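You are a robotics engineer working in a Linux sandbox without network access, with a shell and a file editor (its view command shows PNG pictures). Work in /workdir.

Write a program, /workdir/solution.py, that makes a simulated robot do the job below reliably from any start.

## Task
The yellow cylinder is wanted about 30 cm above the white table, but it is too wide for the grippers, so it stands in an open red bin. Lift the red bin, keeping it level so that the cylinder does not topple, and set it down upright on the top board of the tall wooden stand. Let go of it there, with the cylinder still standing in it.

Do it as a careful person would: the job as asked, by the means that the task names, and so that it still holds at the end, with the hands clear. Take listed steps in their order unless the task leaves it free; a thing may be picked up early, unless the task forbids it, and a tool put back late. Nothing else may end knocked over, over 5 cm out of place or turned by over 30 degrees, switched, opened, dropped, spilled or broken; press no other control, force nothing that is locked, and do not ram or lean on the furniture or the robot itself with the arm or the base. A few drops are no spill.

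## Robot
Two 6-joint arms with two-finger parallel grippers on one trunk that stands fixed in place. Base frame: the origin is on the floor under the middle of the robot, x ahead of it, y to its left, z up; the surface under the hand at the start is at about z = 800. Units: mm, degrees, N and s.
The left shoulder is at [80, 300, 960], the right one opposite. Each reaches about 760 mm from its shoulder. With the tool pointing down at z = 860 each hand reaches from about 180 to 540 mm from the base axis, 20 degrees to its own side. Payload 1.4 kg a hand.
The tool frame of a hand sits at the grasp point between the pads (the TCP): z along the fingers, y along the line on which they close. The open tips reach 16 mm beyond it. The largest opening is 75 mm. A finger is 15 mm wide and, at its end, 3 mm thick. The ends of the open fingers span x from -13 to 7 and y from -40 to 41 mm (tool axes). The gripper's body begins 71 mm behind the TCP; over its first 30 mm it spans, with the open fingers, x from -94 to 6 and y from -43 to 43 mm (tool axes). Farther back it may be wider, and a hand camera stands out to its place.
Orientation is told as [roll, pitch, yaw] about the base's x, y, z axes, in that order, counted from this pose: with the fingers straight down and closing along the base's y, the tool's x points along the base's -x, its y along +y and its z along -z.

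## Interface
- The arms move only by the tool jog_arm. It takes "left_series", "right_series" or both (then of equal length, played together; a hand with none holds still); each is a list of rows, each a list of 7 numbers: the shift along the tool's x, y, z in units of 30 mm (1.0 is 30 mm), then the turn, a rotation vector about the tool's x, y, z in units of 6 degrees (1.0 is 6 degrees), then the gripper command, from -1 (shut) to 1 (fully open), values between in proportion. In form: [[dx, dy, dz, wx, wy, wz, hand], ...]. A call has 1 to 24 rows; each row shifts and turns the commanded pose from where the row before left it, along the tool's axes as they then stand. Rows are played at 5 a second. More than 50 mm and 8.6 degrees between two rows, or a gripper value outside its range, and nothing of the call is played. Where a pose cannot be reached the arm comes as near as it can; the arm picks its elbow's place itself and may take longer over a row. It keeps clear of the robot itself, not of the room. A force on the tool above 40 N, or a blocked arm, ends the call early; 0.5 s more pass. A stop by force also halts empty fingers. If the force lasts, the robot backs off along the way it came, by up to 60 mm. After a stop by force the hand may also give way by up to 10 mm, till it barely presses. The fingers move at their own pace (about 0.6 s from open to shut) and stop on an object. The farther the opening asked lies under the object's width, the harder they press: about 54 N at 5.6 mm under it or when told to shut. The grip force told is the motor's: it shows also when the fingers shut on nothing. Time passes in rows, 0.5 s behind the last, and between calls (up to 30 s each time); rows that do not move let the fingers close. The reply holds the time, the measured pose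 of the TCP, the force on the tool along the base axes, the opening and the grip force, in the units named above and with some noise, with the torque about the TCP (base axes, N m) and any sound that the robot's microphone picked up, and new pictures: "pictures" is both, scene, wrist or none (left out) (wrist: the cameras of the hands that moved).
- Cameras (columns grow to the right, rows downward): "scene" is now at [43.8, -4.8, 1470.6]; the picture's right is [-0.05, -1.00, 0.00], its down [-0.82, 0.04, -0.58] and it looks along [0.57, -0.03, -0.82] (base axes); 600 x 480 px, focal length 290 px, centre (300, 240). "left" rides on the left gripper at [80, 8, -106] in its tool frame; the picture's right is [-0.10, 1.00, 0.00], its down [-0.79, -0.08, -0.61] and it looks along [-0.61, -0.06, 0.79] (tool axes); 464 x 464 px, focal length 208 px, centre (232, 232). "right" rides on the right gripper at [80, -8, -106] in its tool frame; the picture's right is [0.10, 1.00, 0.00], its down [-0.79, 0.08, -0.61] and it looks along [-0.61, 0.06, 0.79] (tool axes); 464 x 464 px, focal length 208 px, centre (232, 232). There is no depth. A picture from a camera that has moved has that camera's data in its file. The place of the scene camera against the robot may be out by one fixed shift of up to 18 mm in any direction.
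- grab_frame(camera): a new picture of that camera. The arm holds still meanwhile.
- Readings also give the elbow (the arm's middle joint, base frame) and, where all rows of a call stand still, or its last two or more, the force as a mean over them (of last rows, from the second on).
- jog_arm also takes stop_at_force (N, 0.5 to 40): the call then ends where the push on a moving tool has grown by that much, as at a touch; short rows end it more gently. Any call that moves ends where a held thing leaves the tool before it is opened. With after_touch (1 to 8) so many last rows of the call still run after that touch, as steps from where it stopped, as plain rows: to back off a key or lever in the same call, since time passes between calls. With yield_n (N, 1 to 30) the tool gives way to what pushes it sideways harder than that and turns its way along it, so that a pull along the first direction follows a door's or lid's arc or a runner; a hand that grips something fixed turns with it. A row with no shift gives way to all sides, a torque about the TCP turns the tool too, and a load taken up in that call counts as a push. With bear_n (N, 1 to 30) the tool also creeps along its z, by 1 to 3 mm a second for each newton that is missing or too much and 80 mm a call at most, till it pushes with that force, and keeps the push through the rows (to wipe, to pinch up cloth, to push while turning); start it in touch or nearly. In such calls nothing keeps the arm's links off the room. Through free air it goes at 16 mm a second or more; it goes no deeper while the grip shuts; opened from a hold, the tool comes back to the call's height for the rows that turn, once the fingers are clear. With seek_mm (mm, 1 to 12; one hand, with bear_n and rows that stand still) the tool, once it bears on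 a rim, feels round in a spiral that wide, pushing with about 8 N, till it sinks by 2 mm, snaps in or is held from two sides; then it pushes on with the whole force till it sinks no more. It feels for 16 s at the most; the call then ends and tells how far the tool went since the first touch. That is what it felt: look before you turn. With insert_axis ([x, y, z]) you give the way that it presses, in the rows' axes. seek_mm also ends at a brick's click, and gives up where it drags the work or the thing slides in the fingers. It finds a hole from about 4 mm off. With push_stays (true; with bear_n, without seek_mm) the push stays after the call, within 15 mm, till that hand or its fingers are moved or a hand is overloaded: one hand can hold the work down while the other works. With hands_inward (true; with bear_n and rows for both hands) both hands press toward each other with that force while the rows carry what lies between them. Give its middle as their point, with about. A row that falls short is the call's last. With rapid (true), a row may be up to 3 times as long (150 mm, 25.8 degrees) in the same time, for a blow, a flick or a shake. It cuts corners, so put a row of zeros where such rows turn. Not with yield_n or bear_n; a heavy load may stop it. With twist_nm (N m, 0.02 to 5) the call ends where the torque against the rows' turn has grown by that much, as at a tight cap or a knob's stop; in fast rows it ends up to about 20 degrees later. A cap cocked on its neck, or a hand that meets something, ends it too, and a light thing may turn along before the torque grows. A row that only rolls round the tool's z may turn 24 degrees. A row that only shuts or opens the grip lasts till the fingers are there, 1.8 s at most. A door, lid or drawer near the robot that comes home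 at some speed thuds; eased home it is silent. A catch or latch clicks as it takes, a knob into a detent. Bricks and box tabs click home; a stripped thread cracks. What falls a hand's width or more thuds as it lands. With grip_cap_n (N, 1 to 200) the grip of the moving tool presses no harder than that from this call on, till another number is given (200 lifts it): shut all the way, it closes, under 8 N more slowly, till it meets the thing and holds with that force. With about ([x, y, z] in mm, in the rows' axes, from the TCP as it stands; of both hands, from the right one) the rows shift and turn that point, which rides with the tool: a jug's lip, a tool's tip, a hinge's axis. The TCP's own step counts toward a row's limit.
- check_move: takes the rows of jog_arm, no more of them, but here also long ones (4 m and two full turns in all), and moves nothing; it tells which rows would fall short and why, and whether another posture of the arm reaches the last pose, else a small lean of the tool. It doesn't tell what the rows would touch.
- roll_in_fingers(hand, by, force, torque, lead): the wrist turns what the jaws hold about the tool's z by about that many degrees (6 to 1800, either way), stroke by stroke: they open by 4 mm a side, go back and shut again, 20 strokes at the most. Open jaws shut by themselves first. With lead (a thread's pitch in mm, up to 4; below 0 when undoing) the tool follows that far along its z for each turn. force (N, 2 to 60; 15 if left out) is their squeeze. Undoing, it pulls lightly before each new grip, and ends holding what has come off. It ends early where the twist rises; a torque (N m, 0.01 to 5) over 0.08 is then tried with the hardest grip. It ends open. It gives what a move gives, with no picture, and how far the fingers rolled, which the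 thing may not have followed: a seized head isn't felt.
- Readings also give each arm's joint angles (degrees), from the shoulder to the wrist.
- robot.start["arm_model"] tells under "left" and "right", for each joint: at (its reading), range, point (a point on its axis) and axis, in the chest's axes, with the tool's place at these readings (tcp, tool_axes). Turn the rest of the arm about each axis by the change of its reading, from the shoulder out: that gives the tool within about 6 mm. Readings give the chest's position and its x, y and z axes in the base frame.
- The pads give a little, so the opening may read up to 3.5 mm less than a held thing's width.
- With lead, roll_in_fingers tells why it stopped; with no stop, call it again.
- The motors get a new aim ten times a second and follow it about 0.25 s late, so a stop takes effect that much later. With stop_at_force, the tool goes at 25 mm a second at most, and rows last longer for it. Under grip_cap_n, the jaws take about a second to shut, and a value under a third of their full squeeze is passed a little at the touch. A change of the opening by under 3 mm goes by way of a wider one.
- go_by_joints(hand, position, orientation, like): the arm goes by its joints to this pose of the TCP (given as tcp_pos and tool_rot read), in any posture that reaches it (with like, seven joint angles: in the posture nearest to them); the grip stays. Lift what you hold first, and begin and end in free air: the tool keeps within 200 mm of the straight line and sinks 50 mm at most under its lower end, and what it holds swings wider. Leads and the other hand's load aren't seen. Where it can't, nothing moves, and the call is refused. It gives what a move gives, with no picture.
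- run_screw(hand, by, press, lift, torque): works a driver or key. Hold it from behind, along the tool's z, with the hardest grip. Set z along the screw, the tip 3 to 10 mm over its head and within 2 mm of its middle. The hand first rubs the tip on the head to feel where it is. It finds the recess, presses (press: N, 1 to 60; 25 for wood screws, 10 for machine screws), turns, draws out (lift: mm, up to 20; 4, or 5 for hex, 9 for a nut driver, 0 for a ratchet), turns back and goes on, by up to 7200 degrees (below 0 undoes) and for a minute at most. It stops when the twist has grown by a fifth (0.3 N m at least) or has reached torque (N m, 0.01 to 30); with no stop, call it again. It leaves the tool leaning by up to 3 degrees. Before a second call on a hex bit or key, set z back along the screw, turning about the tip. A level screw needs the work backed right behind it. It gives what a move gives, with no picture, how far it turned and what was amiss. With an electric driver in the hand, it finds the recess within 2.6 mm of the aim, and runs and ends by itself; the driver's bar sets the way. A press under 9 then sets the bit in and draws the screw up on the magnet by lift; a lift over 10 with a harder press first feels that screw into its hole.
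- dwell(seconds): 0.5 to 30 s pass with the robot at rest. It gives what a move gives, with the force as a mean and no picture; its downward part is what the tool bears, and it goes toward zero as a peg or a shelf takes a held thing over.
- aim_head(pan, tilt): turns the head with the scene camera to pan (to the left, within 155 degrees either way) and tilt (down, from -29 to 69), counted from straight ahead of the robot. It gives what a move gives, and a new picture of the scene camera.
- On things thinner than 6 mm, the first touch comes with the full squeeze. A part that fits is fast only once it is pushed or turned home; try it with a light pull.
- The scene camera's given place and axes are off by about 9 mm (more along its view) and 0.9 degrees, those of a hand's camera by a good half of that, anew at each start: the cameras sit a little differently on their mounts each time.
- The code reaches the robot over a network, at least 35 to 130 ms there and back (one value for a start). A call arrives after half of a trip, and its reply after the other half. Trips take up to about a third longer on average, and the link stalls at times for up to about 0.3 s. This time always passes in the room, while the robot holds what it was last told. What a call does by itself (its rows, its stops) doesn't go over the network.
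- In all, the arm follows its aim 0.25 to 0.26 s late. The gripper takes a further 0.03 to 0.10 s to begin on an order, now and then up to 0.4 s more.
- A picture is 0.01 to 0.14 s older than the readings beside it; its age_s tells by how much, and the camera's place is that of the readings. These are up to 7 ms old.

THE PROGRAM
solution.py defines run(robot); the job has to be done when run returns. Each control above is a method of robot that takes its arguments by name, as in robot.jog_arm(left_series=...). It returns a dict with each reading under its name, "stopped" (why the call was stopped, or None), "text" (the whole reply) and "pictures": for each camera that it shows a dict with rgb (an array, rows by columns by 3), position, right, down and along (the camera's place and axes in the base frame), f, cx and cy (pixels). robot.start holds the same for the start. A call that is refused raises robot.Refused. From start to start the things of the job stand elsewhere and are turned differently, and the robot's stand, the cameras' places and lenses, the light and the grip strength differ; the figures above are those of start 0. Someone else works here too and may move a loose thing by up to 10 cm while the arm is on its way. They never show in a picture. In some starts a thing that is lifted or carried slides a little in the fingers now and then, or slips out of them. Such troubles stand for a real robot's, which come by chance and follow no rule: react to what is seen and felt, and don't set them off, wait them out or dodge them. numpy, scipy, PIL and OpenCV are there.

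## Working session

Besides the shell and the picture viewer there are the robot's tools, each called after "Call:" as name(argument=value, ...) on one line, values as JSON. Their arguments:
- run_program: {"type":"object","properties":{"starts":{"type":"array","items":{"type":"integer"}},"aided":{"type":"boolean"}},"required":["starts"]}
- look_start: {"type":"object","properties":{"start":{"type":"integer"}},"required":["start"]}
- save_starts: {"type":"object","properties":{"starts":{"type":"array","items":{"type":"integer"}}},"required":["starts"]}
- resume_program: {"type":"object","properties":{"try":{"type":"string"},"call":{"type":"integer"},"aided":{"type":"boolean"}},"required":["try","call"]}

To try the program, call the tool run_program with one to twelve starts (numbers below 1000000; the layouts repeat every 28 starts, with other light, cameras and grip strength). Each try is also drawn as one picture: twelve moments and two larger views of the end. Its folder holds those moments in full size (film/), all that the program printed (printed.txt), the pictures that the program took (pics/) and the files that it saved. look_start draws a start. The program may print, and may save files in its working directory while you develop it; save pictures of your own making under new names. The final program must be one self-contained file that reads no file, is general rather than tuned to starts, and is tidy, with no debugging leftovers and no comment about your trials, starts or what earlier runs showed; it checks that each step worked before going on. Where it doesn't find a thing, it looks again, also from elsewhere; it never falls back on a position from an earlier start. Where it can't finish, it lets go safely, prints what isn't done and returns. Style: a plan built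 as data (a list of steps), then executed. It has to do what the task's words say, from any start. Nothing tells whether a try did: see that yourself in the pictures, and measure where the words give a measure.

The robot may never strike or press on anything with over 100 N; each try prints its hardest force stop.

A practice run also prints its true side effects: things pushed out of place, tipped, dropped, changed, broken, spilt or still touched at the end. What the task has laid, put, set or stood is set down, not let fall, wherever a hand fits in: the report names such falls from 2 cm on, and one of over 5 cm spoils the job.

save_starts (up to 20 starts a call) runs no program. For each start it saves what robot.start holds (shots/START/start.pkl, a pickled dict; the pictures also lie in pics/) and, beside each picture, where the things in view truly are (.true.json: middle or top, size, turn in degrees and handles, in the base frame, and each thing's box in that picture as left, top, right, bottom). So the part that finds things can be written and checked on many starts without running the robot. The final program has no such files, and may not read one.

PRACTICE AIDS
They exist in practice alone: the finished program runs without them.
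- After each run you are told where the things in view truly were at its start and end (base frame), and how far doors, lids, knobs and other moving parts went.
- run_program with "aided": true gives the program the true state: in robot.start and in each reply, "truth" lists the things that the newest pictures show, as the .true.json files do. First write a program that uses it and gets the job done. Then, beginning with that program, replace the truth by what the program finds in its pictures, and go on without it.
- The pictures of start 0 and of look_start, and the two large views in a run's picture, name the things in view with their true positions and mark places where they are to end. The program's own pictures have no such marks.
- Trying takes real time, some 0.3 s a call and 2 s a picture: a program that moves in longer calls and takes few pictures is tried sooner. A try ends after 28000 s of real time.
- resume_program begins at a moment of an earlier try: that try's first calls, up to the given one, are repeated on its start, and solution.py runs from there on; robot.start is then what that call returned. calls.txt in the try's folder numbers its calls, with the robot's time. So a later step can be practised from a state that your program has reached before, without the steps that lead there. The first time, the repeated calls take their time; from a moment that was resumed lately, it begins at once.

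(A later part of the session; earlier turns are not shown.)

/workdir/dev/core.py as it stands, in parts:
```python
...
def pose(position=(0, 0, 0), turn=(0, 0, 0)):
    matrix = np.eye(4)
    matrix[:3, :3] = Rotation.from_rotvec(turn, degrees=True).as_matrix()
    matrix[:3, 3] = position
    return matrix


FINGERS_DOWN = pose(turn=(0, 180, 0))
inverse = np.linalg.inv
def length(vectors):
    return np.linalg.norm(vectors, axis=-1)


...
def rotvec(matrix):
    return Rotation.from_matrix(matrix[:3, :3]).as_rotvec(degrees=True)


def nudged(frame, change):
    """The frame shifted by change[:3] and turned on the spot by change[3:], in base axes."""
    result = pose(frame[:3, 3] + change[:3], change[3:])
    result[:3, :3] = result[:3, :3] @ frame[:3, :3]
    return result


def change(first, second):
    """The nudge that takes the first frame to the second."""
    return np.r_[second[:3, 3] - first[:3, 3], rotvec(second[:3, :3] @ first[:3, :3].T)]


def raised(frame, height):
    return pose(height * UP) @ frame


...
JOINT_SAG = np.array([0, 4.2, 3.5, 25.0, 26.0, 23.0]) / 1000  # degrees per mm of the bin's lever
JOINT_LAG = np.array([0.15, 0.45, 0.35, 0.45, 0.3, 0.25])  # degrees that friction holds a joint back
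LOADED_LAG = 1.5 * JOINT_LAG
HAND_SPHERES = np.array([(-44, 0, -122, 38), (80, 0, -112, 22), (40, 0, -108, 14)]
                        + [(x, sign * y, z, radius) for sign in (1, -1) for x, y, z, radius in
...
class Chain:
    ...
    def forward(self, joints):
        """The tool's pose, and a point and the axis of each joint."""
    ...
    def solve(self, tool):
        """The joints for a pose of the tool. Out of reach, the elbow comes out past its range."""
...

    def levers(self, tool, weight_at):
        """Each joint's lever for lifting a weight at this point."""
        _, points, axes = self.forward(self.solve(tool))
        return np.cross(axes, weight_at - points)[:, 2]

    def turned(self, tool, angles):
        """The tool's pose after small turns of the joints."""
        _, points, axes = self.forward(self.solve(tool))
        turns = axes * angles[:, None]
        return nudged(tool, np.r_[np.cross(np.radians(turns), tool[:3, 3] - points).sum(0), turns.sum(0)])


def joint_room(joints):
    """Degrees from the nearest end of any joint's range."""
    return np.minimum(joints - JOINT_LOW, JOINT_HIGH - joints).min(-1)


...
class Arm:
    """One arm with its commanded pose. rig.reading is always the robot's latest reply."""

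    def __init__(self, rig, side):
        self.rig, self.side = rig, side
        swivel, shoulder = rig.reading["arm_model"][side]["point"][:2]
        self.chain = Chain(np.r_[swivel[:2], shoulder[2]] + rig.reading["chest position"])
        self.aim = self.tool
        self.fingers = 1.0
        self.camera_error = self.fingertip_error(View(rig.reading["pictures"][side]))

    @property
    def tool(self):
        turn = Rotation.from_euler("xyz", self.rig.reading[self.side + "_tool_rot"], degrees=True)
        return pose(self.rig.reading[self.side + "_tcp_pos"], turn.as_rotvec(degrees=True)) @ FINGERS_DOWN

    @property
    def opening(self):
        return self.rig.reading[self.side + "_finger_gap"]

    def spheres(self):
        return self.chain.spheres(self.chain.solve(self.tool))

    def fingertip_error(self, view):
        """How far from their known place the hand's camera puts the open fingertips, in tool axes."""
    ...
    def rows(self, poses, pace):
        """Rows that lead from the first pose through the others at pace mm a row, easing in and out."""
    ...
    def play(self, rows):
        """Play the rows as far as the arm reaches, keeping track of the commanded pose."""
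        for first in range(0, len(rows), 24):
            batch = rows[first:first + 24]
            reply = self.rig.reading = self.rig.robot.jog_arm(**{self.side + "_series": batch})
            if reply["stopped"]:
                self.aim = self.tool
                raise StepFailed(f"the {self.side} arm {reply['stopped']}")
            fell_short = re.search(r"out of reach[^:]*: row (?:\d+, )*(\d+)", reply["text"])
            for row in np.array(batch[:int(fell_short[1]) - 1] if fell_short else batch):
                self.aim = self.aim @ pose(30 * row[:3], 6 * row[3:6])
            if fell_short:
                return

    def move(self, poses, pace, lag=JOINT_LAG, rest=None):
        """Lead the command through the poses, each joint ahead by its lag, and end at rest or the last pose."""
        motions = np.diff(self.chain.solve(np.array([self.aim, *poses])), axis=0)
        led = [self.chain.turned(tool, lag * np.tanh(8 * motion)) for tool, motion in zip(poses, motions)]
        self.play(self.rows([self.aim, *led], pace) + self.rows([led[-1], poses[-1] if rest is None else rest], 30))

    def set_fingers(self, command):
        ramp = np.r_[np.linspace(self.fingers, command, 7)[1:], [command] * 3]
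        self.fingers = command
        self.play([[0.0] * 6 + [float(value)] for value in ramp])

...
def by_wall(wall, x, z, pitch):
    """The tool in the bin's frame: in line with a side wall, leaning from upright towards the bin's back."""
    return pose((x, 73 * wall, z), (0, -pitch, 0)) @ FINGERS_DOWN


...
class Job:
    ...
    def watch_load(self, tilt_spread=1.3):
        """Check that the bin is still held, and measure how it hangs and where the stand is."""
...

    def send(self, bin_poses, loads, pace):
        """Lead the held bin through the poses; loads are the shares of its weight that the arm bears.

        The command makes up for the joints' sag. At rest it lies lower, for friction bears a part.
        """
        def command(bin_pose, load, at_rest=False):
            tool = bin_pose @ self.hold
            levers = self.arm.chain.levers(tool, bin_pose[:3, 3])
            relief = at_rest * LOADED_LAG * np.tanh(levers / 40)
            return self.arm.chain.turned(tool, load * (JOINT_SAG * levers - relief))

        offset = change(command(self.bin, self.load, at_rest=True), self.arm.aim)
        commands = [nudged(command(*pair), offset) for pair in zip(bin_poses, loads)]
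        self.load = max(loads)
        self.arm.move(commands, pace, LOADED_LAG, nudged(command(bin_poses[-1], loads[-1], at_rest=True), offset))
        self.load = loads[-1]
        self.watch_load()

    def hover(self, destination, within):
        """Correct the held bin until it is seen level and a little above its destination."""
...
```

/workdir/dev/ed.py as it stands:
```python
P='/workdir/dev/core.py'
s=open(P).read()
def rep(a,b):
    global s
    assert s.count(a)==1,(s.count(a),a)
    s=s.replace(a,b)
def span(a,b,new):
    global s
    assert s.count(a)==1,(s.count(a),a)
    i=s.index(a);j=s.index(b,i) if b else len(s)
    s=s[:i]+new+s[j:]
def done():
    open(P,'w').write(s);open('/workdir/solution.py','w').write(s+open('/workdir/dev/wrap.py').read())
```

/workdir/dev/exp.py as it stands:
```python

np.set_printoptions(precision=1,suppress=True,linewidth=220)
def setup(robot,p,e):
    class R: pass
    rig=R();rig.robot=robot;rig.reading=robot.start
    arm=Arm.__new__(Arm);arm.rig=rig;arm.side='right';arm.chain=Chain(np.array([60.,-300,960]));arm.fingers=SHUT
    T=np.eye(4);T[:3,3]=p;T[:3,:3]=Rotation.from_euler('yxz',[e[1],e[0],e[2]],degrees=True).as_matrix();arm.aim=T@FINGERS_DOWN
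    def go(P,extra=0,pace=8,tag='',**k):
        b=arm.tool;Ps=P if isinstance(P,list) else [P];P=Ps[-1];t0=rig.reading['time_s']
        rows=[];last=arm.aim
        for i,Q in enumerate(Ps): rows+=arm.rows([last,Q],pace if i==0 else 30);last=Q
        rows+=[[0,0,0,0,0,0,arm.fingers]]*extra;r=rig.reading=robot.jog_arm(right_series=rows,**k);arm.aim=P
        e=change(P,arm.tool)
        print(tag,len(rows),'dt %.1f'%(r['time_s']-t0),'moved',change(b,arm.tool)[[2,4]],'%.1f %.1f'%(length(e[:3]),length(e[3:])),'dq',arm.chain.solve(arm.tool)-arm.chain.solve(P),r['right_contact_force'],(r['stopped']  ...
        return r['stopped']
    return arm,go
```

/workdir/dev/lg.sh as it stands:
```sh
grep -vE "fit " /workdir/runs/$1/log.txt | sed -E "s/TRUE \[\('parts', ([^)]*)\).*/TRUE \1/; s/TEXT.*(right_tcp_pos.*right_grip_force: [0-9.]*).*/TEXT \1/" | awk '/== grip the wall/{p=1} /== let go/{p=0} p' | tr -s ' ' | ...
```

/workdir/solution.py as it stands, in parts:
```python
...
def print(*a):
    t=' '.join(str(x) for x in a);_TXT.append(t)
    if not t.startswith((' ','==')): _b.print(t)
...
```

```bash
cd /workdir; bash dev/lg.sh 021_start25 | grep -v EXTRA | head -24; echo ...; bash dev/lg.sh 021_start25 | grep -v "EXTRA.*{'stops" | grep -B12 -A3 'TEXT' | tail -16; echo; bash dev/lg.sh 021_start11 | grep -v "EXTRA.*{'stops" | grep -B9  'TEXT' | head -34
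```

```text
== grip the wall t 27.2 cpu 5.8
 mv #14 t 30.4 right aim [476.5 -64.7 908.1 1.7 -73. -0.9] err [-0.9 -0.5 -0.3 0.5 -0. -0.5] F [-1.1, -1.2, 0.0] gap 3.3 54.4 q [ 41. 21. 129. -37. -39. 16.]
 hold True [-71.4 -72.9 92.4 0.6 -70.7 -2.6]
 LOAD bin [547.4 -4.5 794.8 -0.7 0.7 1.3] misread [ -1.9 -16. -25.7 -2.3 3. 0.2] TRUE [549.0, 2.0, 863.0], 1.0, 0, [800.0, 925.0]
== lift the bin and level it t 30.4 cpu 6.4
 mv #17 t 35.5 right aim [491.8 -53.2 975.6 9.3 -80.7 -0.9] err [-12.9 -10.8 -45.6 -7.9 7.5 0.9] F [1.4, 1.7, -5.3] gap 3.2 54.4 q [ 41. 16. 126. -39. -40. 17.]
 hold True [-72.4 -73.3 92.5 1.4 -70.5 -3.4]
 LOAD bin [551.8 -4.4 804.7 -2.6 1. 2.3] misread [ -0.3 -16.8 -36.1 -2.6 3.6 -0.5] TRUE [549.0, 3.0, 879.0], 2.0, 2, [812.0, 945.0]
 mv #20 t 39.0 right aim [484.1 -53.8 991.8 12.7 -81.2 -2.7] err [-11.4 -9.3 -46.3 -8.2 7.5 1.3] F [3.2, 2.8, -4.2] gap 3.2 53.4 q [ 42. 13. 126. -37. -42. 21.]
 hold True [-72.6 -73.1 93. 1.4 -70.8 -3.3]
 LOAD bin [546.2 -1.2 829.3 -0.2 0.8 0.5] misread [ -3.4 -16. -30.8 -2.7 4.1 -0.1] TRUE [546.0, 4.0, 898.0], 0.0, 1, [834.0, 962.0]
== carry the bin over the board t 39.0 cpu 7.6
 TEXT right_tcp_pos: [492.7, -83.5, 1102.6] | right_tool_rot: [66.7, -75.9, -67.0] | right_contact_force: [0.5, 0.2, 1.0] | right_torque: [-0.01, 0.04, 0.01] | right_finger_gap: 0.0 | right_grip_force
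Could not carry the bin over the board: the right arm stopped in row 13 (right hand): the held thing left the tool; the commanded pose is now the measured one.
== grip the wall t 83.1 cpu 16.0
 mv #45 t 86.1 right aim [419.9 -86.9 903.4 2. -72.4 -0.8] err [ 3. -0.7 3.6 0.3 -0.7 -0.2] F [-0.9, -0.3, -1.0] gap 3.3 53.9 q [ 45. 11. 142. -39. -42. 19.]
 hold True [-72.7 -73. 92.1 0.6 -70.9 -2.9]
 LOAD bin [497.2 -27.2 789.3 -1. 0.7 1.5] misread [ 0.6 -17.4 -30.5 -2.7 2.8 -0.3] TRUE [496.0, -21.0, 863.0], 2.0, 0, [800.0, 926.0]
== lift the bin and level it t 86.1 cpu 16.6
 mv #48 t 91.4 right aim [434.4 -75.6 965.7 10. -79.4 -1.1] err [ -4.7 -10.4 -23.9 -5.9 3.9 0.2] F [2.0, 3.3, -3.0] gap 2.7 54.7 q [ 44. 5. 140. -41. -43. 20.]
 hold True [-66. -74.4 117.8 1.7 -75.2 -2.3]
 LOAD bin [499.4 -23.5 785.2 -0.4 3. -1.3] misread [ 3.8 -17.6 -42.5 -2.8 3.6 -2.1] TRUE [497.0, -20.0, 867.0], -1.0, 2, [800.0, 935.0]
 mv #51 t 95.2 right aim [ 426. -82.7 1002.3 10.9 -82.8 -0.1] err [ -8.9 -11.7 -40.3 -8.4 6.6 0.7] F [0.8, 0.2, -5.0] gap 2.7 54.3 q [ 45. -2. 141. -39. -43. 18.]
 hold True [-66.6 -74. 118.2 1.6 -75.4 -2.4]
...
 LOAD bin [488.2 -31.2 820.1 -1.4 1.7 0.2] misread [ 0.5 -16.4 -35.5 -2.9 3.8 -0.3] TRUE [487.0, -25.0, 895.0], 0.0, 1, [830.0, 959.0]
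 mv #95 t 170.1 right aim [426.6 -80.1 994.8 13.9 -86.6 -2.1] err [ -7.8 -10.8 -36.2 -8.9 6.1 0.9] F [0.2, 0.2, -2.7] gap 3.2 54.2 q [ 46. 3. 143. -51. -48. 17.]
 hold True [-67.6 -73.8 105.7 1.7 -77. -3. ]
 LOAD bin [490. -27.8 831. -0.1 0.4 0.5] misread [ -2.5 -16.7 -30.7 -3.1 4.4 -0.2] TRUE [490.0, -22.0, 901.0], 1.0, 2, [834.0, 967.0]
== carry the bin over the board t 170.1 cpu 36.7
 mv #98 t 177.1 right aim [ 441.5 -98.5 1073.1 13.7 -88.2 -0.5] err [ -6.8 -7.2 -42.9 -8.6 6.9 0.5] F [1.0, 0.9, -2.2] gap 3.2 54.2 q [ 41. -8. 135. -34. -41. 15.]
 hold True [-68.1 -73.8 105.8 1.7 -77.3 -3. ]
 LOAD bin [505.4 -38. 902.6 -0.2 0.3 1.5] misread [ -2.5 -13.6 -31.1 -3.4 4.4 -0.1] TRUE [503.0, -33.0, 972.0], 2.0, 2, [905.0, 1039.0]
 mv #101 t 181.5 right aim [ 466.6 -137.5 1198.4 12.5 -90.3 2. ] err [ -2.3 -2.3 -48.7 -7.6 8.1 0.4] F [1.0, 1.5, -1.2] gap 3.2 54.3 q [ 31. -14. 112. -9. -30. 12.]
 hold True [-67.8 -73.8 105.7 1.7 -77.3 -2.9]
 LOAD bin [ 529.2 -65.2 1031.1 0.8 -0.7 3.4] misread [ -5.8 -9.6 -23.1 -2.7 3.8 -0.4] TRUE [530.0, -62.0, 1091.0], 4.0, 2, [1023.0, 1159.0]
 EXTRA call 104 186.2 {'stopped': 'stopped in row 13 (right hand): the arm was blocked; the commanded pose is now the measured one', 'stops so far': 1, 'stopped in row 13 (right hand)': 'the arm was b
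 TEXT right_tcp_pos: [484.0, -191.2, 1197.7] | right_tool_rot: [-1.2, -71.9, 3.0] | right_contact_force: [0.4, 0.4, -1.9] | right_torque: [-0.25, 0.12, 0.0] | right_finger_gap: 3.2 | right_grip_force:
Could not carry the bin over the board: the right arm stopped in row 13 (right hand): the arm was blocked; the commanded pose is now the measured one.
== see how the bin hangs t 186.2 cpu 41.0
 hold True [-67.7 -73.8 105.4 1.8 -76.9 -3.2]

== grip the wall t 37.0 cpu 6.1
 mv #23 t 39.9 right aim [469.9 151.4 927.8 7.6 -78.7 -1.2] err [-1.1 1.3 -6.3 0.1 0.2 0. ] F [1.0, 2.4, -0.6] gap 3.4 52.8 q [ 60. 48. 81. -17. -58. 26.]
 hold True [-70.4 -72.1 102. 0.8 -77.5 -2.6]
 LOAD bin [570.4 231.5 791.4 -0.7 0.5 4.8] misread [ 31.1 -6.5 -39. -7.6 1.4 3.5] TRUE [546.0, 219.0, 863.0], 3.0, 0, [800.0, 926.0]
== lift the bin and level it t 39.9 cpu 6.7
 EXTRA call 26 45.3 {'stopped': 'stopped in row 18 (right hand): the arm was blocked; the commanded pose is now the measured one', 'stops so far': 1, 'stopped in row 18 (right hand)': 'the arm was blo
 TEXT right_tcp_pos: [467.4, 149.7, 935.9] | right_tool_rot: [13.1, -77.1, -13.1] | right_contact_force: [0.1, -0.7, -0.7] | right_torque: [-0.11, 0.03, 0.05] | right_finger_gap: 3.6 | right_grip_forc
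--
 LOAD bin [574.1 239.7 824.8 0.2 -0. 0.1] misread [ 35.7 -2.9 -47.8 -8.4 1.6 2.8] TRUE [543.0, 223.0, 902.0], -1.0, 1, [838.0, 966.0]
== carry the bin over the board t 135.1 cpu 22.8
 mv #85 t 142.0 right aim [ 459.5 136.4 1095. 20.5 -84.2 -2.2] err [ -2.9 -3.7 -53.3 -10.5 5.1 1.6] F [1.2, 1.4, -4.1] gap 3.2 53.0 q [ 61. 32. 76. -7. -60. 30.]
 hold True [-71.5 -72.9 100.4 1.8 -81.7 -3.7]
 LOAD bin [555. 217.8 904.5 -0.3 3.6 3.7] misread [ 32.8 -3.7 -45.9 -8.5 1.5 1.9] TRUE [530.0, 203.0, 979.0], 3.0, 4, [908.0, 1049.0]
 mv #88 t 146.4 right aim [ 458.2 72.3 1216.8 20.4 -91.4 6.3] err [ 1.4 0.8 -53.4 -10.6 5.8 0.5] F [3.2, 4.1, -2.4] gap 3.2 53.3 q [ 56. 15. 80. -7. -50. 19.]
 hold True [-72. -72.8 100.8 1.8 -81.8 -3.6]
 LOAD bin [ 541.8 159.2 1047.2 0.1 -0.7 9.6] misread [ 18.5 -10.6 -31.1 -8.6 1.1 1.3] TRUE [527.0, 154.0, 1105.0], 9.0, 2, [1039.0, 1170.0]
 EXTRA call 91 151.1 {'stopped': 'stopped in row 14 (right hand): the arm was blocked; the commanded pose is now the measured one', 'stops so far': 2, 'stopped in row 14 (right hand)': 'the arm was bl
 TEXT right_tcp_pos: [475.5, 16.8, 1195.4] | right_tool_rot: [12.4, -76.5, 0.0] | right_contact_force: [-0.3, 1.3, -2.7] | right_torque: [-0.27, 0.08, -0.06] | right_finger_gap: 3.2 | right_grip_force
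--
 hold True [-70.4 -72.8 103. 1.8 -86.6 -3.7]
 LOAD bin [575. 235. 779.5 -0. 0. -0.1] misread [ 47.4 -3.2 -48.8 -7.9 0.9 0.9] TRUE [540.0, 217.0, 863.0], -1.0, 0, [800.0, 926.0]
 mv #119 t 194.8 right aim [454.3 153.2 916.3 9.8 -86.8 -4.7] err [30.6 38.2 23.3 -1.3 -2. 0.5] F [1.9, 3.4, -4.3] gap 3.2 52.8 q [ 63. 53. 85. -40. -67. 17.]
== grip the wall t 244.0 cpu 43.9
 mv #147 t 246.8 right aim [490.4 192.9 934. 7.7 -79.7 -0.2] err [ 0.4 -0.2 -9.7 0.1 1. -0.2] F [1.7, 2.5, -0.6] gap 3.4 53.2 q [ 60. 58. 62. -10. -58. 24.]
 hold True [-69.3 -72.1 103.7 0.9 -77.4 -2.5]
 LOAD bin [588.2 270.4 795.1 -0.9 0.5 4.9] misread [ 28.3 -8.4 -36.6 -7.8 1.6 3. ] TRUE [568.0, 259.0, 863.0], 4.0, 0, [800.0, 926.0]
== lift the bin and level it t 246.8 cpu 44.6
 EXTRA call 150 252.6 {'stopped': 'stopped in row 19 (right hand): the arm was blocked; the commanded pose is now the measured one', 'stops so far': 3, 'stopped in row 19 (right hand)': 'the arm was b
 TEXT right_tcp_pos: [490.6, 190.6, 935.2] | right_tool_rot: [17.5, -77.3, -16.9] | right_contact_force: [0.1, 0.7, -0.6] | right_torque: [-0.12, 0.02, 0.03] | right_finger_gap: 3.4 | right_grip_force
--
 LOAD bin [566.4 252.8 826.8 -0.2 0.3 2. ] misread [ 36.4 -3. -46.1 -7.7 1.4 2.6] TRUE [537.0, 237.0, 902.0], 1.0, 0, [839.0, 966.0]
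== carry the bin over the board t 331.5 cpu 59.0
 mv #198 t 338.4 right aim [ 453.4 141.3 1113.1 20. -88.1 -0.4] err [ 1.2 -2.6 -53.9 -11.2 5. 1.1] F [0.6, 1.1, -5.1] gap 3.3 53.2 q [ 62. 32. 77. -15. -61. 23.]
 hold True [-70.3 -72.6 109.1 1.7 -81.4 -2.9]
```

View /workdir/runs/021_start25/film.png

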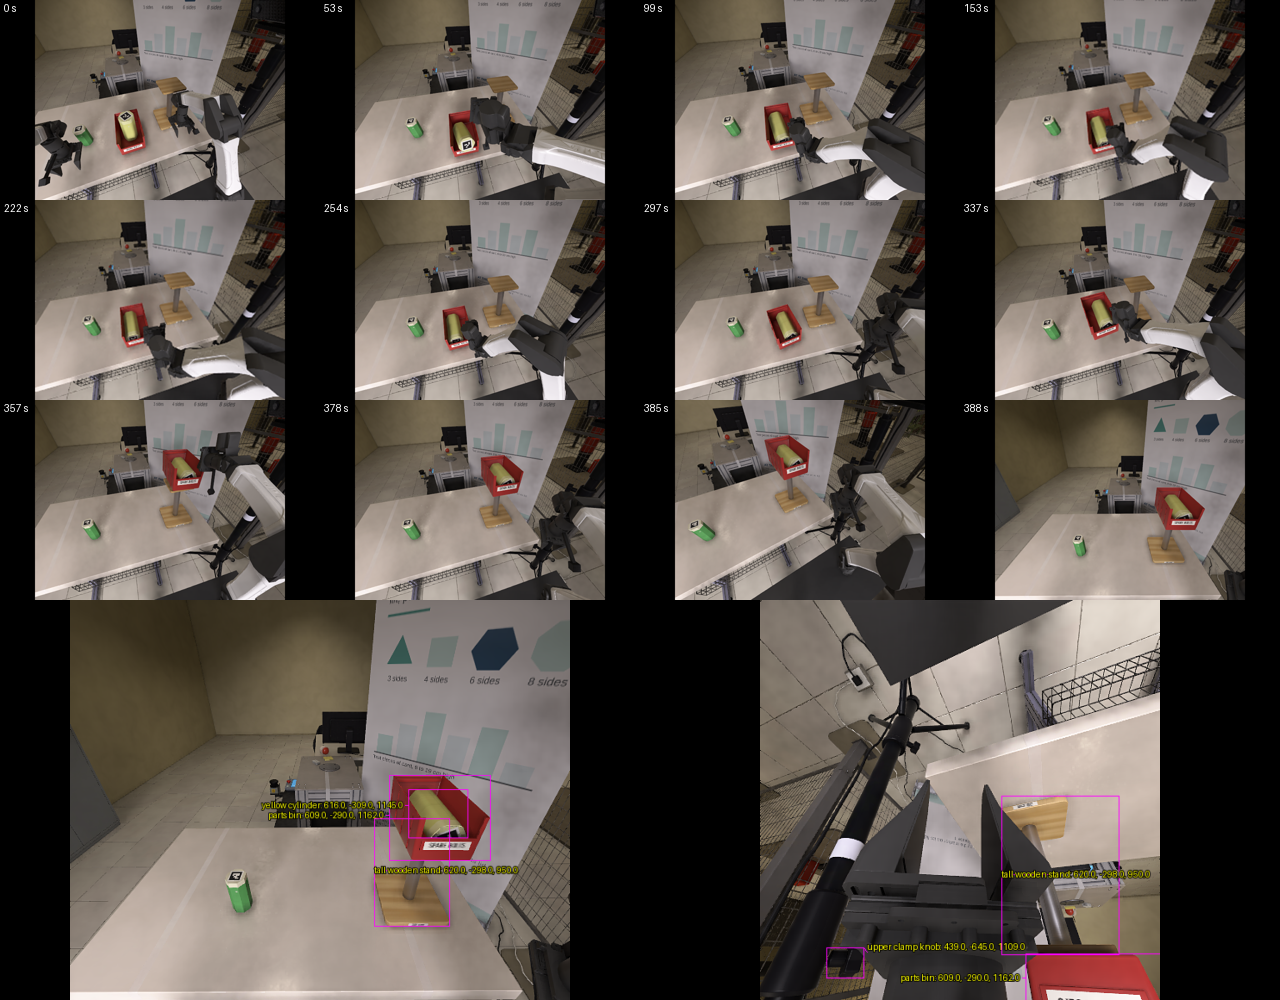

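```bash
cd /workdir; cat dev/core.py dev/exp.py > solution.py; cat >> solution.py <<'E'
def run(robot):
    arm,go=setup(robot,[458.2,72.3,1216.8],[20.4,-91.4,6.3])
    A=arm.aim;c=arm.chain
    hold=by_wall(-1,-72,101,81.8);b=arm.tool@inverse(hold)
    up=LOADED_LAG*np.tanh(c.levers(arm.tool,b[:3,3])/40);print(up)
    def row(a,b):
        s=inverse(a)@b;return np.r_[s[:3,3]/30,rotvec(s)/6,-1].tolist()
    def chainrows(P): return [row(a,b) for a,b in zip(P,P[1:])]
    def rep(tag,r,n,t0,P):
        e=change(P,arm.tool)
        print(tag,n,'dt %.1f'%(r['time_s']-t0),'z %.0f'%arm.tool[2,3],'%.1f %.1f'%(length(e[:3]),length(e[3:])),c.solve(arm.tool)-c.solve(P),(r['stopped'] or '')[:17],r['right_finger_gap'])
    def gbj(P):
        t0=arm.rig.reading['time_s']
        try: r=arm.rig.reading=robot.go_by_joints(hand='right',position=P[:3,3].tolist(),orientation=Rotation.from_matrix((P@FINGERS_DOWN)[:3,:3]).as_euler('xyz',degrees=True).tolist())
        except robot.Refused as e: print('refused',e);return
        rep('   gbj',r,0,t0,P)
    def trial(tag,P,**k):
        t0=arm.rig.reading['time_s'];rows=chainrows([A]+P+[A])
        r=arm.rig.reading=robot.jog_arm(right_series=rows,**k);rep(tag,r,len(rows),t0,A)
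        if r['stopped']: gbj(A)
    def at(h,s): return c.turned(raised(A,h),s*up)
    down=[at(h,0) for h in(-5,-15,-30,-45,-55,-60)]
    rise=[at(-55,1),at(-45,2),at(-30,2),at(-15,2),at(-5,2),at(0,2)]
    for i in range(2):
        trial('fast',down+rise)
        trial('fast+still',down+rise+[A]*6)
    trial('eased',down+rise+[at(0,1.5),at(0,.5)])
    for n in (1,2,4): trial('hold%d'%n,down+rise+[at(0,2)]*n)
    trial('slow',down[:2]+[at(h,2) for h in range(-15,1,1)])
    trial('yield',down+rise+[at(0,2)]*5,yield_n=30)
    gbj(at(-60,0));gbj(at(0,2));gbj(A)
E
```

```text
(no output)
```

Call:
resume_program(try="021_start11", call=90)

```text
start 11: the program ran to its end; ended at 189 s after 14 calls; force stops 0; side effects: parts bin red is still touched; picture: runs/022_start11/film.png
truly, at the start (base frame, mm): parts bin middle [550.0, 216.0, 862.0], turned -90.0 degrees; top of the tall wooden stand top [620.0, -84.0, 1100.0], turned -90.0 degrees; yellow cylinder middle [550.0, 216.0, 900.0], turned -90.0 degrees; green octagonal prism middle [600.0, 486.0, 870.0], turned -90.0 degrees; tall wooden stand middle [620.0, -84.0, 950.0], turned -90.0 degrees
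truly, at the end (base frame, mm): parts bin middle [520.0, 152.0, 1099.0], turned -81.0 degrees; top of the tall wooden stand top [620.0, -84.0, 1100.0], turned -90.0 degrees; yellow cylinder middle [526.0, 150.0, 1136.0], turned -82.0 degrees; tall wooden stand middle [620.0, -84.0, 950.0], turned -90.0 degrees
[ 0.  -0.7 -0.5 -0.7 -0.2  0.4]
fast 13 dt 3.7 z 1124 92.7 22.1 [-0.1  2.6  3.2 13.6  1.3 -3.3] stopped in row 13 3.0
   gbj 0 dt 0.8 z 1151 66.2 14.0 [-0.   2.5  2.4  7.6  1.  -1.9]  3.0
fast+still 19 dt 4.4 z 1172 45.3 10.7 [ 0.   1.3  1.4  6.7  0.6 -1.6]  3.0
fast 13 dt 3.2 z 1171 45.4 10.9 [ 0.   1.4  1.2  7.   0.3 -1.7]  3.0
fast+still 19 dt 4.4 z 1169 47.5 11.1 [ 0.   1.4  1.7  6.7  0.5 -1.8]  3.0
eased 15 dt 3.6 z 1174 43.1 10.7 [-0.1  1.4  1.1  6.6  0.5 -2. ]  3.0
hold1 14 dt 3.4 z 1173 43.9 10.8 [-0.2  1.6  0.9  6.6  0.5 -2.1]  3.0
hold2 15 dt 3.6 z 1175 42.0 10.3 [-0.1  1.6  0.8  6.4  0.6 -1.9]  3.0
hold4 17 dt 4.0 z 1174 42.7 10.4 [-0.1  1.7  0.8  6.5  0.5 -1.9]  3.0
slow 19 dt 4.4 z 1174 42.3 10.5 [ 0.   1.8  0.3  6.9  0.5 -1.8]  3.0
yield 18 dt 4.2 z 1175 42.3 10.5 [-0.   1.9  0.4  6.4  0.6 -2.2]  3.6
   gbj 0 dt 0.9 z 1099 57.6 13.2 [ 0.   2.2  1.6  7.6  0.6 -2.2]  2.9
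   gbj 0 dt 1.0 z 1180 62.6 12.7 [ 0.   2.9  1.9  6.2  0.6 -2.1]  2.9
   gbj 0 dt 0.8 z 1169 47.4 11.0 [ 0.1  1.8  1.2  6.5  0.1 -1.8]  2.9
```

```bash
cd /workdir; cat dev/core.py dev/exp.py > solution.py; cat >> solution.py <<'E'
def run(robot):
    arm,go=setup(robot,[536.2,-362.8,1295.3],[3.5,-89.5,-6])
    A=arm.aim
    print(change(A,arm.tool),arm.chain.solve(arm.tool)-arm.chain.solve(A))
    for i in range(3):
        r=arm.rig.reading=robot.dwell(seconds=1);print(r['stopped'],change(A,arm.tool),r['right_contact_force'],r['right_torque'])
    go(A,extra=9)
E
```

```text
(no output)
```

Call:
resume_program(try="018_start25", call=45)

```text
start 25: the program ran to its end; ended at 77 s after 4 calls; force stops 0; side effects: parts bin red is still touched; picture: runs/023_start25/film.png
truly, at the start (base frame, mm): parts bin middle [550.0, 2.0, 862.0], turned -90.0 degrees; top of the tall wooden stand top [620.0, -298.0, 1100.0], turned -90.0 degrees; green octagonal prism middle [600.0, 272.0, 870.0], turned -90.0 degrees; tall wooden stand middle [620.0, -298.0, 950.0], turned -90.0 degrees; yellow cylinder middle [550.0, 2.0, 900.0], turned -90.0 degrees; upper clamp knob middle [439.0, -645.0, 1109.0], turned to 0.0 degrees (shut 0.0, open 180.0)
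truly, at the end (base frame, mm): parts bin middle [609.0, -300.0, 1167.0], turned -95.0 degrees; yellow cylinder middle [611.0, -300.0, 1204.0], turned -95.0 degrees; tall wooden stand middle [620.0, -298.0, 950.0], turned -90.0 degrees; camera swivel middle [380.0, -681.0, 1404.0], turned to -0.0 degrees (shut -75.0, open 30.0); depth camera middle [399.0, -670.0, 1475.0], turned to 20.0 degrees (shut 0.0, open 35.0)
truly, parts that move: upper clamp knob turns from 0 (shut) to 180 (open) degrees: 0 at the start, 0 to 0 on the way, 0 at the end; camera swivel turns from -75 (shut) to 30 (open) degrees: -0 at the start, -0 to -0 on the way, -0 at the end; depth camera turns from 0 (shut) to 35 (open) degrees: 20 at the start, 20 to 20 on the way, 20 at the end
[  3.8  -4.1 -58.3  -0.2  10.7  -0.4] [-0.1  2.1  1.7  6.9 -0.5 -1.8]
None [  3.7  -4.1 -58.3  -0.2  10.7  -0.4] [3.1, -0.4, -2.5] [-0.29, 0.34, 0.01]
None [  3.7  -4.  -58.3  -0.2  10.7  -0.4] [3.3, -1.1, -3.0] [-0.26, 0.27, 0.0]
None [  3.7  -4.  -58.4  -0.2  10.7  -0.5] [2.3, -0.9, -2.2] [-0.29, 0.27, -0.02]
 12 dt 3.6 moved [-15.7   3.5] 74.3 14.2 dq [-0.1  2.2  2.1  9.6 -0.7 -3.1] [-1.2, -0.2, -1.7] stopped in row 12 (right hand): the arm was blocked;
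```

```bash
cd /workdir; cat > dev/exp2.py <<'E'
def run(robot):
    arm,go=setup(robot,[458.2,72.3,1216.8],[20.4,-91.4,6.3])
    A=arm.aim;c=arm.chain
    hold=by_wall(-1,-72,101,81.8);b=arm.tool@inverse(hold)
    up=LOADED_LAG*np.tanh(c.levers(arm.tool,b[:3,3])/40)
    def row(a,b):
        s=inverse(a)@b;return np.r_[s[:3,3]/30,rotvec(s)/6,-1].tolist()
    def chainrows(P): return [row(a,b) for a,b in zip(P,P[1:])]
    def rep(tag,r,n,t0,P):
        e=change(P,arm.tool)
        print(tag,n,'dt %.1f'%(r['time_s']-t0),'z %.0f'%arm.tool[2,3],'%.1f %.1f'%(length(e[:3]),length(e[3:])),(r['stopped'] or '')[:17])
    def gbj(P,quiet=True):
        t0=arm.rig.reading['time_s']
        r=arm.rig.reading=robot.go_by_joints(hand='right',position=P[:3,3].tolist(),orientation=Rotation.from_matrix((P@FINGERS_DOWN)[:3,:3]).as_euler('xyz',degrees=True).tolist())
        arm.aim=P
        if r['stopped'] or not quiet: rep('   gbj',r,0,t0,P)
    def trial(tag,P,**k):
        t0=arm.rig.reading['time_s'];rows=chainrows([arm.aim]+P);arm.aim=P[-1]
        r=arm.rig.reading=robot.jog_arm(right_series=rows,**k);rep(tag,r,len(rows),t0,P[-1])
        if r['stopped']: gbj(A)
        return r['stopped']
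    def at(h,s): return c.turned(raised(A,h),s*up)
    down=[at(h,0) for h in(-5,-15,-30,-45,-55,-60)]
    rise=[at(-55,1),at(-45,2),at(-30,2),at(-15,2),at(-5,2),at(0,2)]
E
cat dev/core.py dev/exp.py dev/exp2.py > solution.py; cat >> solution.py <<'E'
    for i in range(2):
        trial('end 15',down+rise[:-2]+[at(0,2)])
        trial('end 5',down+rise)
        trial('end 2',down+rise+[at(2,2),at(4,2)])
        trial('end .7',down+rise+[at(.7,2),at(1.4,2),at(2.1,2)])
        for n in (1,2,4): trial('still%d'%n,down+rise+[at(0,2)]*n)
    trial('yield',down+rise+[at(0,2)]*5,yield_n=30)
    trial('rest',down+rise+[A]*3)
    for s in np.arange(0,2.6,.2):
        if trial('creep %.1f'%s,[at(0,s)]*5): break
E
```

```text
(no output)
```

Call:
resume_program(try="021_start11", call=90)

```text
start 11: the program ran to its end; ended at 217 s after 27 calls; force stops 0; side effects: parts bin red is still touched; picture: runs/024_start11/film.png
truly, at the start (base frame, mm): parts bin middle [550.0, 216.0, 862.0], turned -90.0 degrees; top of the tall wooden stand top [620.0, -84.0, 1100.0], turned -90.0 degrees; yellow cylinder middle [550.0, 216.0, 900.0], turned -90.0 degrees; green octagonal prism middle [600.0, 486.0, 870.0], turned -90.0 degrees; tall wooden stand middle [620.0, -84.0, 950.0], turned -90.0 degrees
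truly, at the end (base frame, mm): parts bin middle [516.0, 152.0, 1071.0], turned -80.0 degrees; top of the tall wooden stand top [620.0, -84.0, 1100.0], turned -90.0 degrees; yellow cylinder middle [525.0, 152.0, 1108.0], turned -82.0 degrees; tall wooden stand middle [620.0, -84.0, 950.0], turned -90.0 degrees
end 15 11 dt 2.8 z 1177 64.8 13.3 
end 5 12 dt 3.0 z 1179 62.8 12.9 
end 2 14 dt 3.5 z 1181 64.8 13.1 
end .7 15 dt 3.6 z 1179 64.8 13.1 
still1 13 dt 3.7 z 1135 106.5 24.1 stopped in row 13
still2 14 dt 3.9 z 1136 106.2 23.9 stopped in row 14
still4 16 dt 4.3 z 1134 107.5 24.2 stopped in row 16
end 15 11 dt 2.8 z 1179 63.4 13.2 
end 5 12 dt 3.0 z 1177 64.6 13.5 
end 2 14 dt 3.4 z 1185 60.6 12.9 
end .7 15 dt 3.6 z 1182 62.6 13.1 
still1 13 dt 3.2 z 1180 62.2 13.1 
still2 14 dt 3.4 z 1183 58.7 12.8 
still4 16 dt 3.8 z 1180 62.2 13.2 
yield 17 dt 3.9 z 1180 62.3 13.1 
rest 15 dt 3.7 z 1169 47.5 11.0 
creep 0.0 5 dt 1.6 z 1168 48.7 11.2 
creep 0.2 5 dt 1.6 z 1167 52.0 11.9 
creep 0.4 5 dt 1.6 z 1168 54.2 12.1 
creep 0.6 5 dt 1.6 z 1168 55.9 12.4 
creep 0.8 5 dt 1.6 z 1169 58.1 12.8 
creep 1.0 5 dt 1.6 z 1169 60.3 13.1 
creep 1.2 5 dt 2.1 z 1129 102.6 23.9 stopped in row 5
```

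```bash
cd /workdir/dev; python - <<'E'
from ed import *
rep('''LOADED_LAG = 1.5 * JOINT_LAG
''','')
rep('''    """One arm with its commanded pose. rig.reading is always the robot's latest reply."""
''','''    """One arm. rig.reading is always the robot's latest reply.

    The commanded pose runs ahead of the aim by a lead that makes up for the joints' friction.
    """
''')
rep('''        self.aim = self.tool
        self.fingers = 1.0
''','''        self.command, self.lead = self.tool, np.zeros(6)
        self.fingers = 1.0
''')
rep('''    @property
    def opening(self):''','''    @property
    def aim(self):
        return nudged(self.command, -self.lead)

    @property
    def opening(self):''')
rep('''                self.aim = self.tool
                raise''','''                self.command, self.lead = self.tool, np.zeros(6)
                raise''')
rep("self.aim = self.aim @ pose(30","self.command = self.command @ pose(30")
span('''    def move(self, poses''','''    def set_fingers''','''    def move(self, poses, pace, lag=JOINT_LAG):
        """Take the aim through the poses."""
        motions = np.diff(self.chain.solve(np.array([self.aim, *poses])), axis=0)
        commands = [self.chain.turned(tool, lag * np.tanh(8 * motion)) for tool, motion in zip(poses, motions)]
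        self.lead = change(poses[-1], commands[-1])
        self.play(self.rows([self.command, *commands], pace))

''')
rep('''        self.aim = self.tool
        self.move(self.chain''','''        self.command = nudged(self.tool, self.lead)
        self.move(self.chain''')
span('''    def levers(self''','''    def turned''','')
rep('''np.r_[np.cross(np.radians(turns), tool[:3, 3] - points).sum(0), turns.sum(0)])
''','''np.r_[np.cross(np.radians(turns), tool[:3, 3] - points).sum(0), turns.sum(0)])

    def bearing(self, tool, weight_at, load):
        """The aim from which the tool sags to this pose under a share of the bin's weight."""
        _, points, axes = self.forward(self.solve(tool))
        return self.turned(tool, load * JOINT_SAG * np.cross(axes, weight_at - points)[:, 2])
''')
span('''    def send(self''','''        self.watch_load()

    def hover''','''    def send(self, bin_poses, loads, pace):
        """Lead the held bin through the poses; loads are the shares of its weight that the arm bears."""
        def aim_for(bin_pose, load):
            return self.arm.chain.bearing(bin_pose @ self.hold, bin_pose[:3, 3], load)

        offset = change(aim_for(self.bin, self.load), self.arm.aim)
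        self.load = max(loads)
        self.arm.move([nudged(aim_for(*pair), offset) for pair in zip(bin_poses, loads)], pace, 1.5 * JOINT_LAG)
        self.load = loads[-1]
''')
done()
E
cd ..; python -c "import solution"; tail -32 runs/021_start25/log.txt | cut -c1-140; ls runs/021_start25/pics | grep png | tail -8
```

```text
   mv #205 t 368.2 right aim [ 534.9 -363.9 1208.7    0.6  -78.4   -4.1] err [ 0.1 -0.6  1.9  0.1 -0.3 -0. ] F [1.9, 0.6, 0.9] gap 43.0 0.0 
   EXTRA call 206 372.1 {'stops so far': 1}
   mv #206 t 372.1 right aim [ 437.8 -360.8 1247.    -1.1  -76.2   -0.9] err [-0.  -1.3 -1.4  0.3 -0.2 -0.2] F [2.4, -0.4, 2.4] gap 43.0 0.1
== take the hand away t 372.1 cpu 80.8
     fit scene red [ 618.5 -300.5 1094.9   -0.5    0.3   -1.4] 0.74
     fit scene wood [ 614.5 -306.2  799.3   -0.1    0.1    0.1] 0.29
     fit scene wood [ 617.  -307.4  796.1   -0.5    0.8   -0.1] 0.30
   EXTRA call 208 377.7 {'stops so far': 1}
   mv #208 t 377.7 right aim [ 216.7 -372.9 1015.8    0.   -15.   -25. ] err [-0.3 -0.6  1.2 -0.2 -0.1  0.2] F [1.0, 2.0, 0.4] gap 43.0 0.1 
== check the result t 377.7 cpu 82.3
     fit scene red [ 618.  -300.1 1095.2   -0.3    0.4   -1.4] 0.75
     fit scene wood [ 614.5 -306.3  799.3   -0.1    0.1    0.1] 0.29
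     fit scene wood [ 617.  -307.5  796.1   -0.5    0.8   -0.1] 0.30
     fit scene red [ 618.2 -300.7 1098.5   -0.5    0.4   -1.3] 0.76
     fit scene wood [ 616.3 -307.9  801.7   -0.1   -0.     0.4] 0.28
     fit scene wood [ 618.  -309.   797.9   -0.5    0.8   -0.1] 0.29
     fit scene red [ 586.5 -199.7 1100.6   -0.     0.   -95.6] 0.00
     fit scene wood [ 621.1 -312.7  806.3   -0.9   -0.1    0.2] 0.69
     fit scene wood [ 617.3 -307.5  796.2   -0.5    0.8   -0.2] 0.00
     fit scene red [ 618.7 -297.5 1093.5   -0.4    0.4   -1.2] 0.75
     fit scene wood [ 614.6 -302.8  797.4   -0.     0.1    0.4] 0.29
     fit scene wood [ 620.5 -312.7  805.8   -0.9   -0.1    0.2] 0.04
     fit scene red [ 617.6 -303.5 1097.1   -0.4    0.4   -1.4] 0.78
     fit scene wood [ 615.5 -310.5  800.4   -0.2    0.1    0.1] 0.33
     fit scene wood [ 621.5 -309.6  804.9   -0.9   -0.1   -0. ] 0.23
Could not check the result: the bin and the stand are not both seen.
== take the hand away t 387.1 cpu 86.4
     fit scene red [ 617.8 -303.9 1096.7   -0.5    0.6   -1.4] 0.79
     fit scene wood [ 615.7 -310.6  800.1   -0.2    0.1    0.1] 0.33
     fit scene wood [ 621.6 -309.7  804.9   -0.9   -0.1   -0. ] 0.23
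Not done: the bin is not known to stand on the top board with the cylinder upright in it.
tilts [1, 3, 1, 1, 3, 4, 0, 1, 0, 0, 1, 5, 2, 0, 0, 1, 2, 1, 0, 0, 1, 5, 3, 3, 2, 1, 1, 2, 1, 0, 2, 1, 1, 1, 1, 1] pitch [71, 71, 71, 71, 75
220_scene.png
224_scene.png
226_scene.png
227_scene.png
228_scene.png
229_scene.png
230_scene.png
231_scene.png
```

Call:
run_program(starts=[25,11,30,31], aided=true)

```text
start 25: the program ran to its end; ended at 304 s after 181 calls; force stops 0; side effects: none; picture: runs/025_start25/film.png
truly, at the start (base frame, mm): parts bin middle [550.0, 2.0, 862.0], turned -90.0 degrees; top of the tall wooden stand top [620.0, -298.0, 1100.0], turned -90.0 degrees; green octagonal prism middle [600.0, 272.0, 870.0], turned -90.0 degrees; tall wooden stand middle [620.0, -298.0, 950.0], turned -90.0 degrees; yellow cylinder middle [550.0, 2.0, 900.0], turned -90.0 degrees; upper clamp knob middle [439.0, -645.0, 1109.0], turned to 0.0 degrees (shut 0.0, open 180.0)
truly, at the end (base frame, mm): parts bin middle [610.0, -292.0, 1162.0], turned -91.0 degrees; upper clamp knob middle [439.0, -645.0, 1109.0], turned to 0.0 degrees (shut 0.0, open 180.0); tall wooden stand middle [620.0, -298.0, 950.0], turned -90.0 degrees; yellow cylinder middle [596.0, -287.0, 1200.0], turned -63.0 degrees
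truly, parts that move: upper clamp knob turns from 0 (shut) to 180 (open) degrees: 0 at the start, 0 to 0 on the way, 0 at the end; camera swivel turns from -75 (shut) to 30 (open) degrees: -0 at the start, -0 to -0 on the way, -0 at the end; depth camera turns from 0 (shut) to 35 (open) degrees: 20 at the start, 20 to 20 on the way, 20 at the end
GRIP right [-73. -71.] -5.0 1.3
Could not carry the bin over the board: the right arm stopped in row 7 (right hand): the held thing left the tool; the commanded pose is now the measured one.
GRIP right [-73. -71.] -5.0 1.4
Could not carry the bin over the board: the right arm stopped in row 9 (right hand): the held thing left the tool; the commanded pose is now the measured one.
GRIP right [-73. -71.] -10.0 1.5
Could not lift the bin and level it: the right arm stopped in row 15 (right hand): the held thing left the tool; the commanded pose is now the measured one.
GRIP right [-73. -71.] -10.0 1.6
Could not carry the bin over the board: the right arm stopped in row 4 (right hand): the arm was blocked; the commanded pose is now the measured one.
Could not carry the bin back: the right arm stopped in row 11 (right hand): the arm was blocked; the commanded pose is now the measured one.
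GRIP right [-73. -71.] -10.0 1.6
Done: the bin stands on the top board with the cylinder upright in it.
tilts [1, 2, 0, 2, 0, 0, 2, 1, 0, 1, 1, 1, 4, 1, 0, 3, 4, 1, 0, 1, 2, 1, 0, 1, 1, 1, 0, 1] pitch [71, 71, 71, 71, 71, 71, 71, 71, 71, 72, 72, 71, 70, 70, 70, 73, 72, 72, 72, 71, 71, 71, 72, 72, 72, 71, 71, 72] gz [93, 94, 91, 92, 98, 94, 94, 94, 95, 95, 95, 95, 95, 95, 95, 97, 96, 96, 96, 94, 94, 94, 94, 95, 95, 94, 95, 95] grip 54.5

start 11: the program ran to its end; ended at 168 s after 111 calls; force stops 0; side effects: none; picture: runs/025_start11/film.png
truly, at the start (base frame, mm): parts bin middle [550.0, 216.0, 862.0], turned -90.0 degrees; top of the tall wooden stand top [620.0, -84.0, 1100.0], turned -90.0 degrees; yellow cylinder middle [550.0, 216.0, 900.0], turned -90.0 degrees; green octagonal prism middle [600.0, 486.0, 870.0], turned -90.0 degrees; tall wooden stand middle [620.0, -84.0, 950.0], turned -90.0 degrees
truly, at the end (base frame, mm): parts bin middle [610.0, -81.0, 1162.0], turned -84.0 degrees; upper clamp knob middle [439.0, -645.0, 1109.0], turned to 0.0 degrees (shut 0.0, open 180.0)
truly, parts that move: upper clamp knob turns from 0 (shut) to 180 (open) degrees: 0 at the start, 0 to 0 on the way, 0 at the end
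GRIP right [-73. -77.] 5.0 3.4
Could not carry the bin over the board: the right arm stopped in row 10 (right hand): the arm was blocked; the commanded pose is now the measured one.
Could not carry the bin back: the right arm stopped in row 4 (right hand): the arm was blocked; the commanded pose is now the measured one.
GRIP right [-73. -77.] 5.0 3.4
Done: the bin stands on the top board with the cylinder upright in it.
tilts [1, 2, 1, 4, 0, 4, 0, 2, 4, 0, 1, 2, 2, 0, 0, 1, 1, 1, 2, 1, 0] pitch [77, 77, 77, 82, 85, 88, 88, 89, 90, 90, 90, 77, 77, 77, 78, 77, 77, 78, 78, 78, 77] gz [102, 102, 102, 104, 105, 108, 108, 110, 110, 110, 110, 103, 103, 103, 104, 103, 102, 104, 103, 103, 103] grip 52.9

start 30: the program ran to its end; ended at 85 s after 53 calls; force stops 0; side effects: none; picture: runs/025_start30/film.png
truly, at the start (base frame, mm): parts bin middle [339.0, 130.0, 862.0], turned -90.0 degrees; top of the tall wooden stand top [409.0, -170.0, 1100.0], turned -90.0 degrees; green octagonal prism middle [389.0, 400.0, 870.0], turned -90.0 degrees; tall wooden stand middle [409.0, -170.0, 950.0], turned -90.0 degrees; yellow cylinder middle [339.0, 130.0, 900.0], turned -90.0 degrees
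truly, at the end (base frame, mm): parts bin middle [403.0, -166.0, 1162.0], turned -83.0 degrees; green octagonal prism middle [389.0, 400.0, 870.0], turned -90.0 degrees; tall wooden stand middle [409.0, -170.0, 950.0], turned -90.0 degrees; yellow cylinder middle [403.0, -166.0, 1200.0], turned -84.0 degrees; upper clamp knob middle [339.0, -695.0, 1109.0], turned to 0.0 degrees (shut 0.0, open 180.0)
truly, parts that move: upper clamp knob turns from 0 (shut) to 180 (open) degrees: 0 at the start, 0 to 0 on the way, 0 at the end
GRIP right [-73. -53.] 5.0 7.6
Done: the bin stands on the top board with the cylinder upright in it.
tilts [1, 1, 1, 1, 1, 1, 1, 0, 0, 0] pitch [53, 54, 54, 54, 54, 53, 53, 54, 54, 54] gz [92, 91, 90, 90, 92, 90, 90, 91, 91, 91] grip 51.1

start 31: the program ran to its end; ended at 73 s after 45 calls; force stops 0; side effects: none; picture: runs/025_start31/film.png
truly, at the start (base frame, mm): parts bin middle [500.0, 368.0, 862.0], turned -90.0 degrees; top of the tall wooden stand top [570.0, 68.0, 1100.0], turned -90.0 degrees; green octagonal prism middle [550.0, 638.0, 870.0], turned -90.0 degrees; yellow cylinder middle [500.0, 368.0, 900.0], turned -90.0 degrees; tall wooden stand middle [570.0, 68.0, 950.0], turned -90.0 degrees
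truly, at the end (base frame, mm): parts bin middle [567.0, 69.0, 1162.0], turned -96.0 degrees; upper clamp knob middle [389.0, -645.0, 1109.0], turned to 0.0 degrees (shut 0.0, open 180.0)
truly, parts that move: upper clamp knob turns from 0 (shut) to 180 (open) degrees: 0 at the start, 0 to 0 on the way, 0 at the end
GRIP left [ 73. -71.] -5.0 2.2
Done: the bin stands on the top board with the cylinder upright in it.
tilts [0, 1, 1, 1, 0, 0, 0, 1] pitch [70, 70, 70, 70, 71, 70, 71, 70] gz [91, 91, 91, 91, 91, 91, 92, 91] grip 58.0
```

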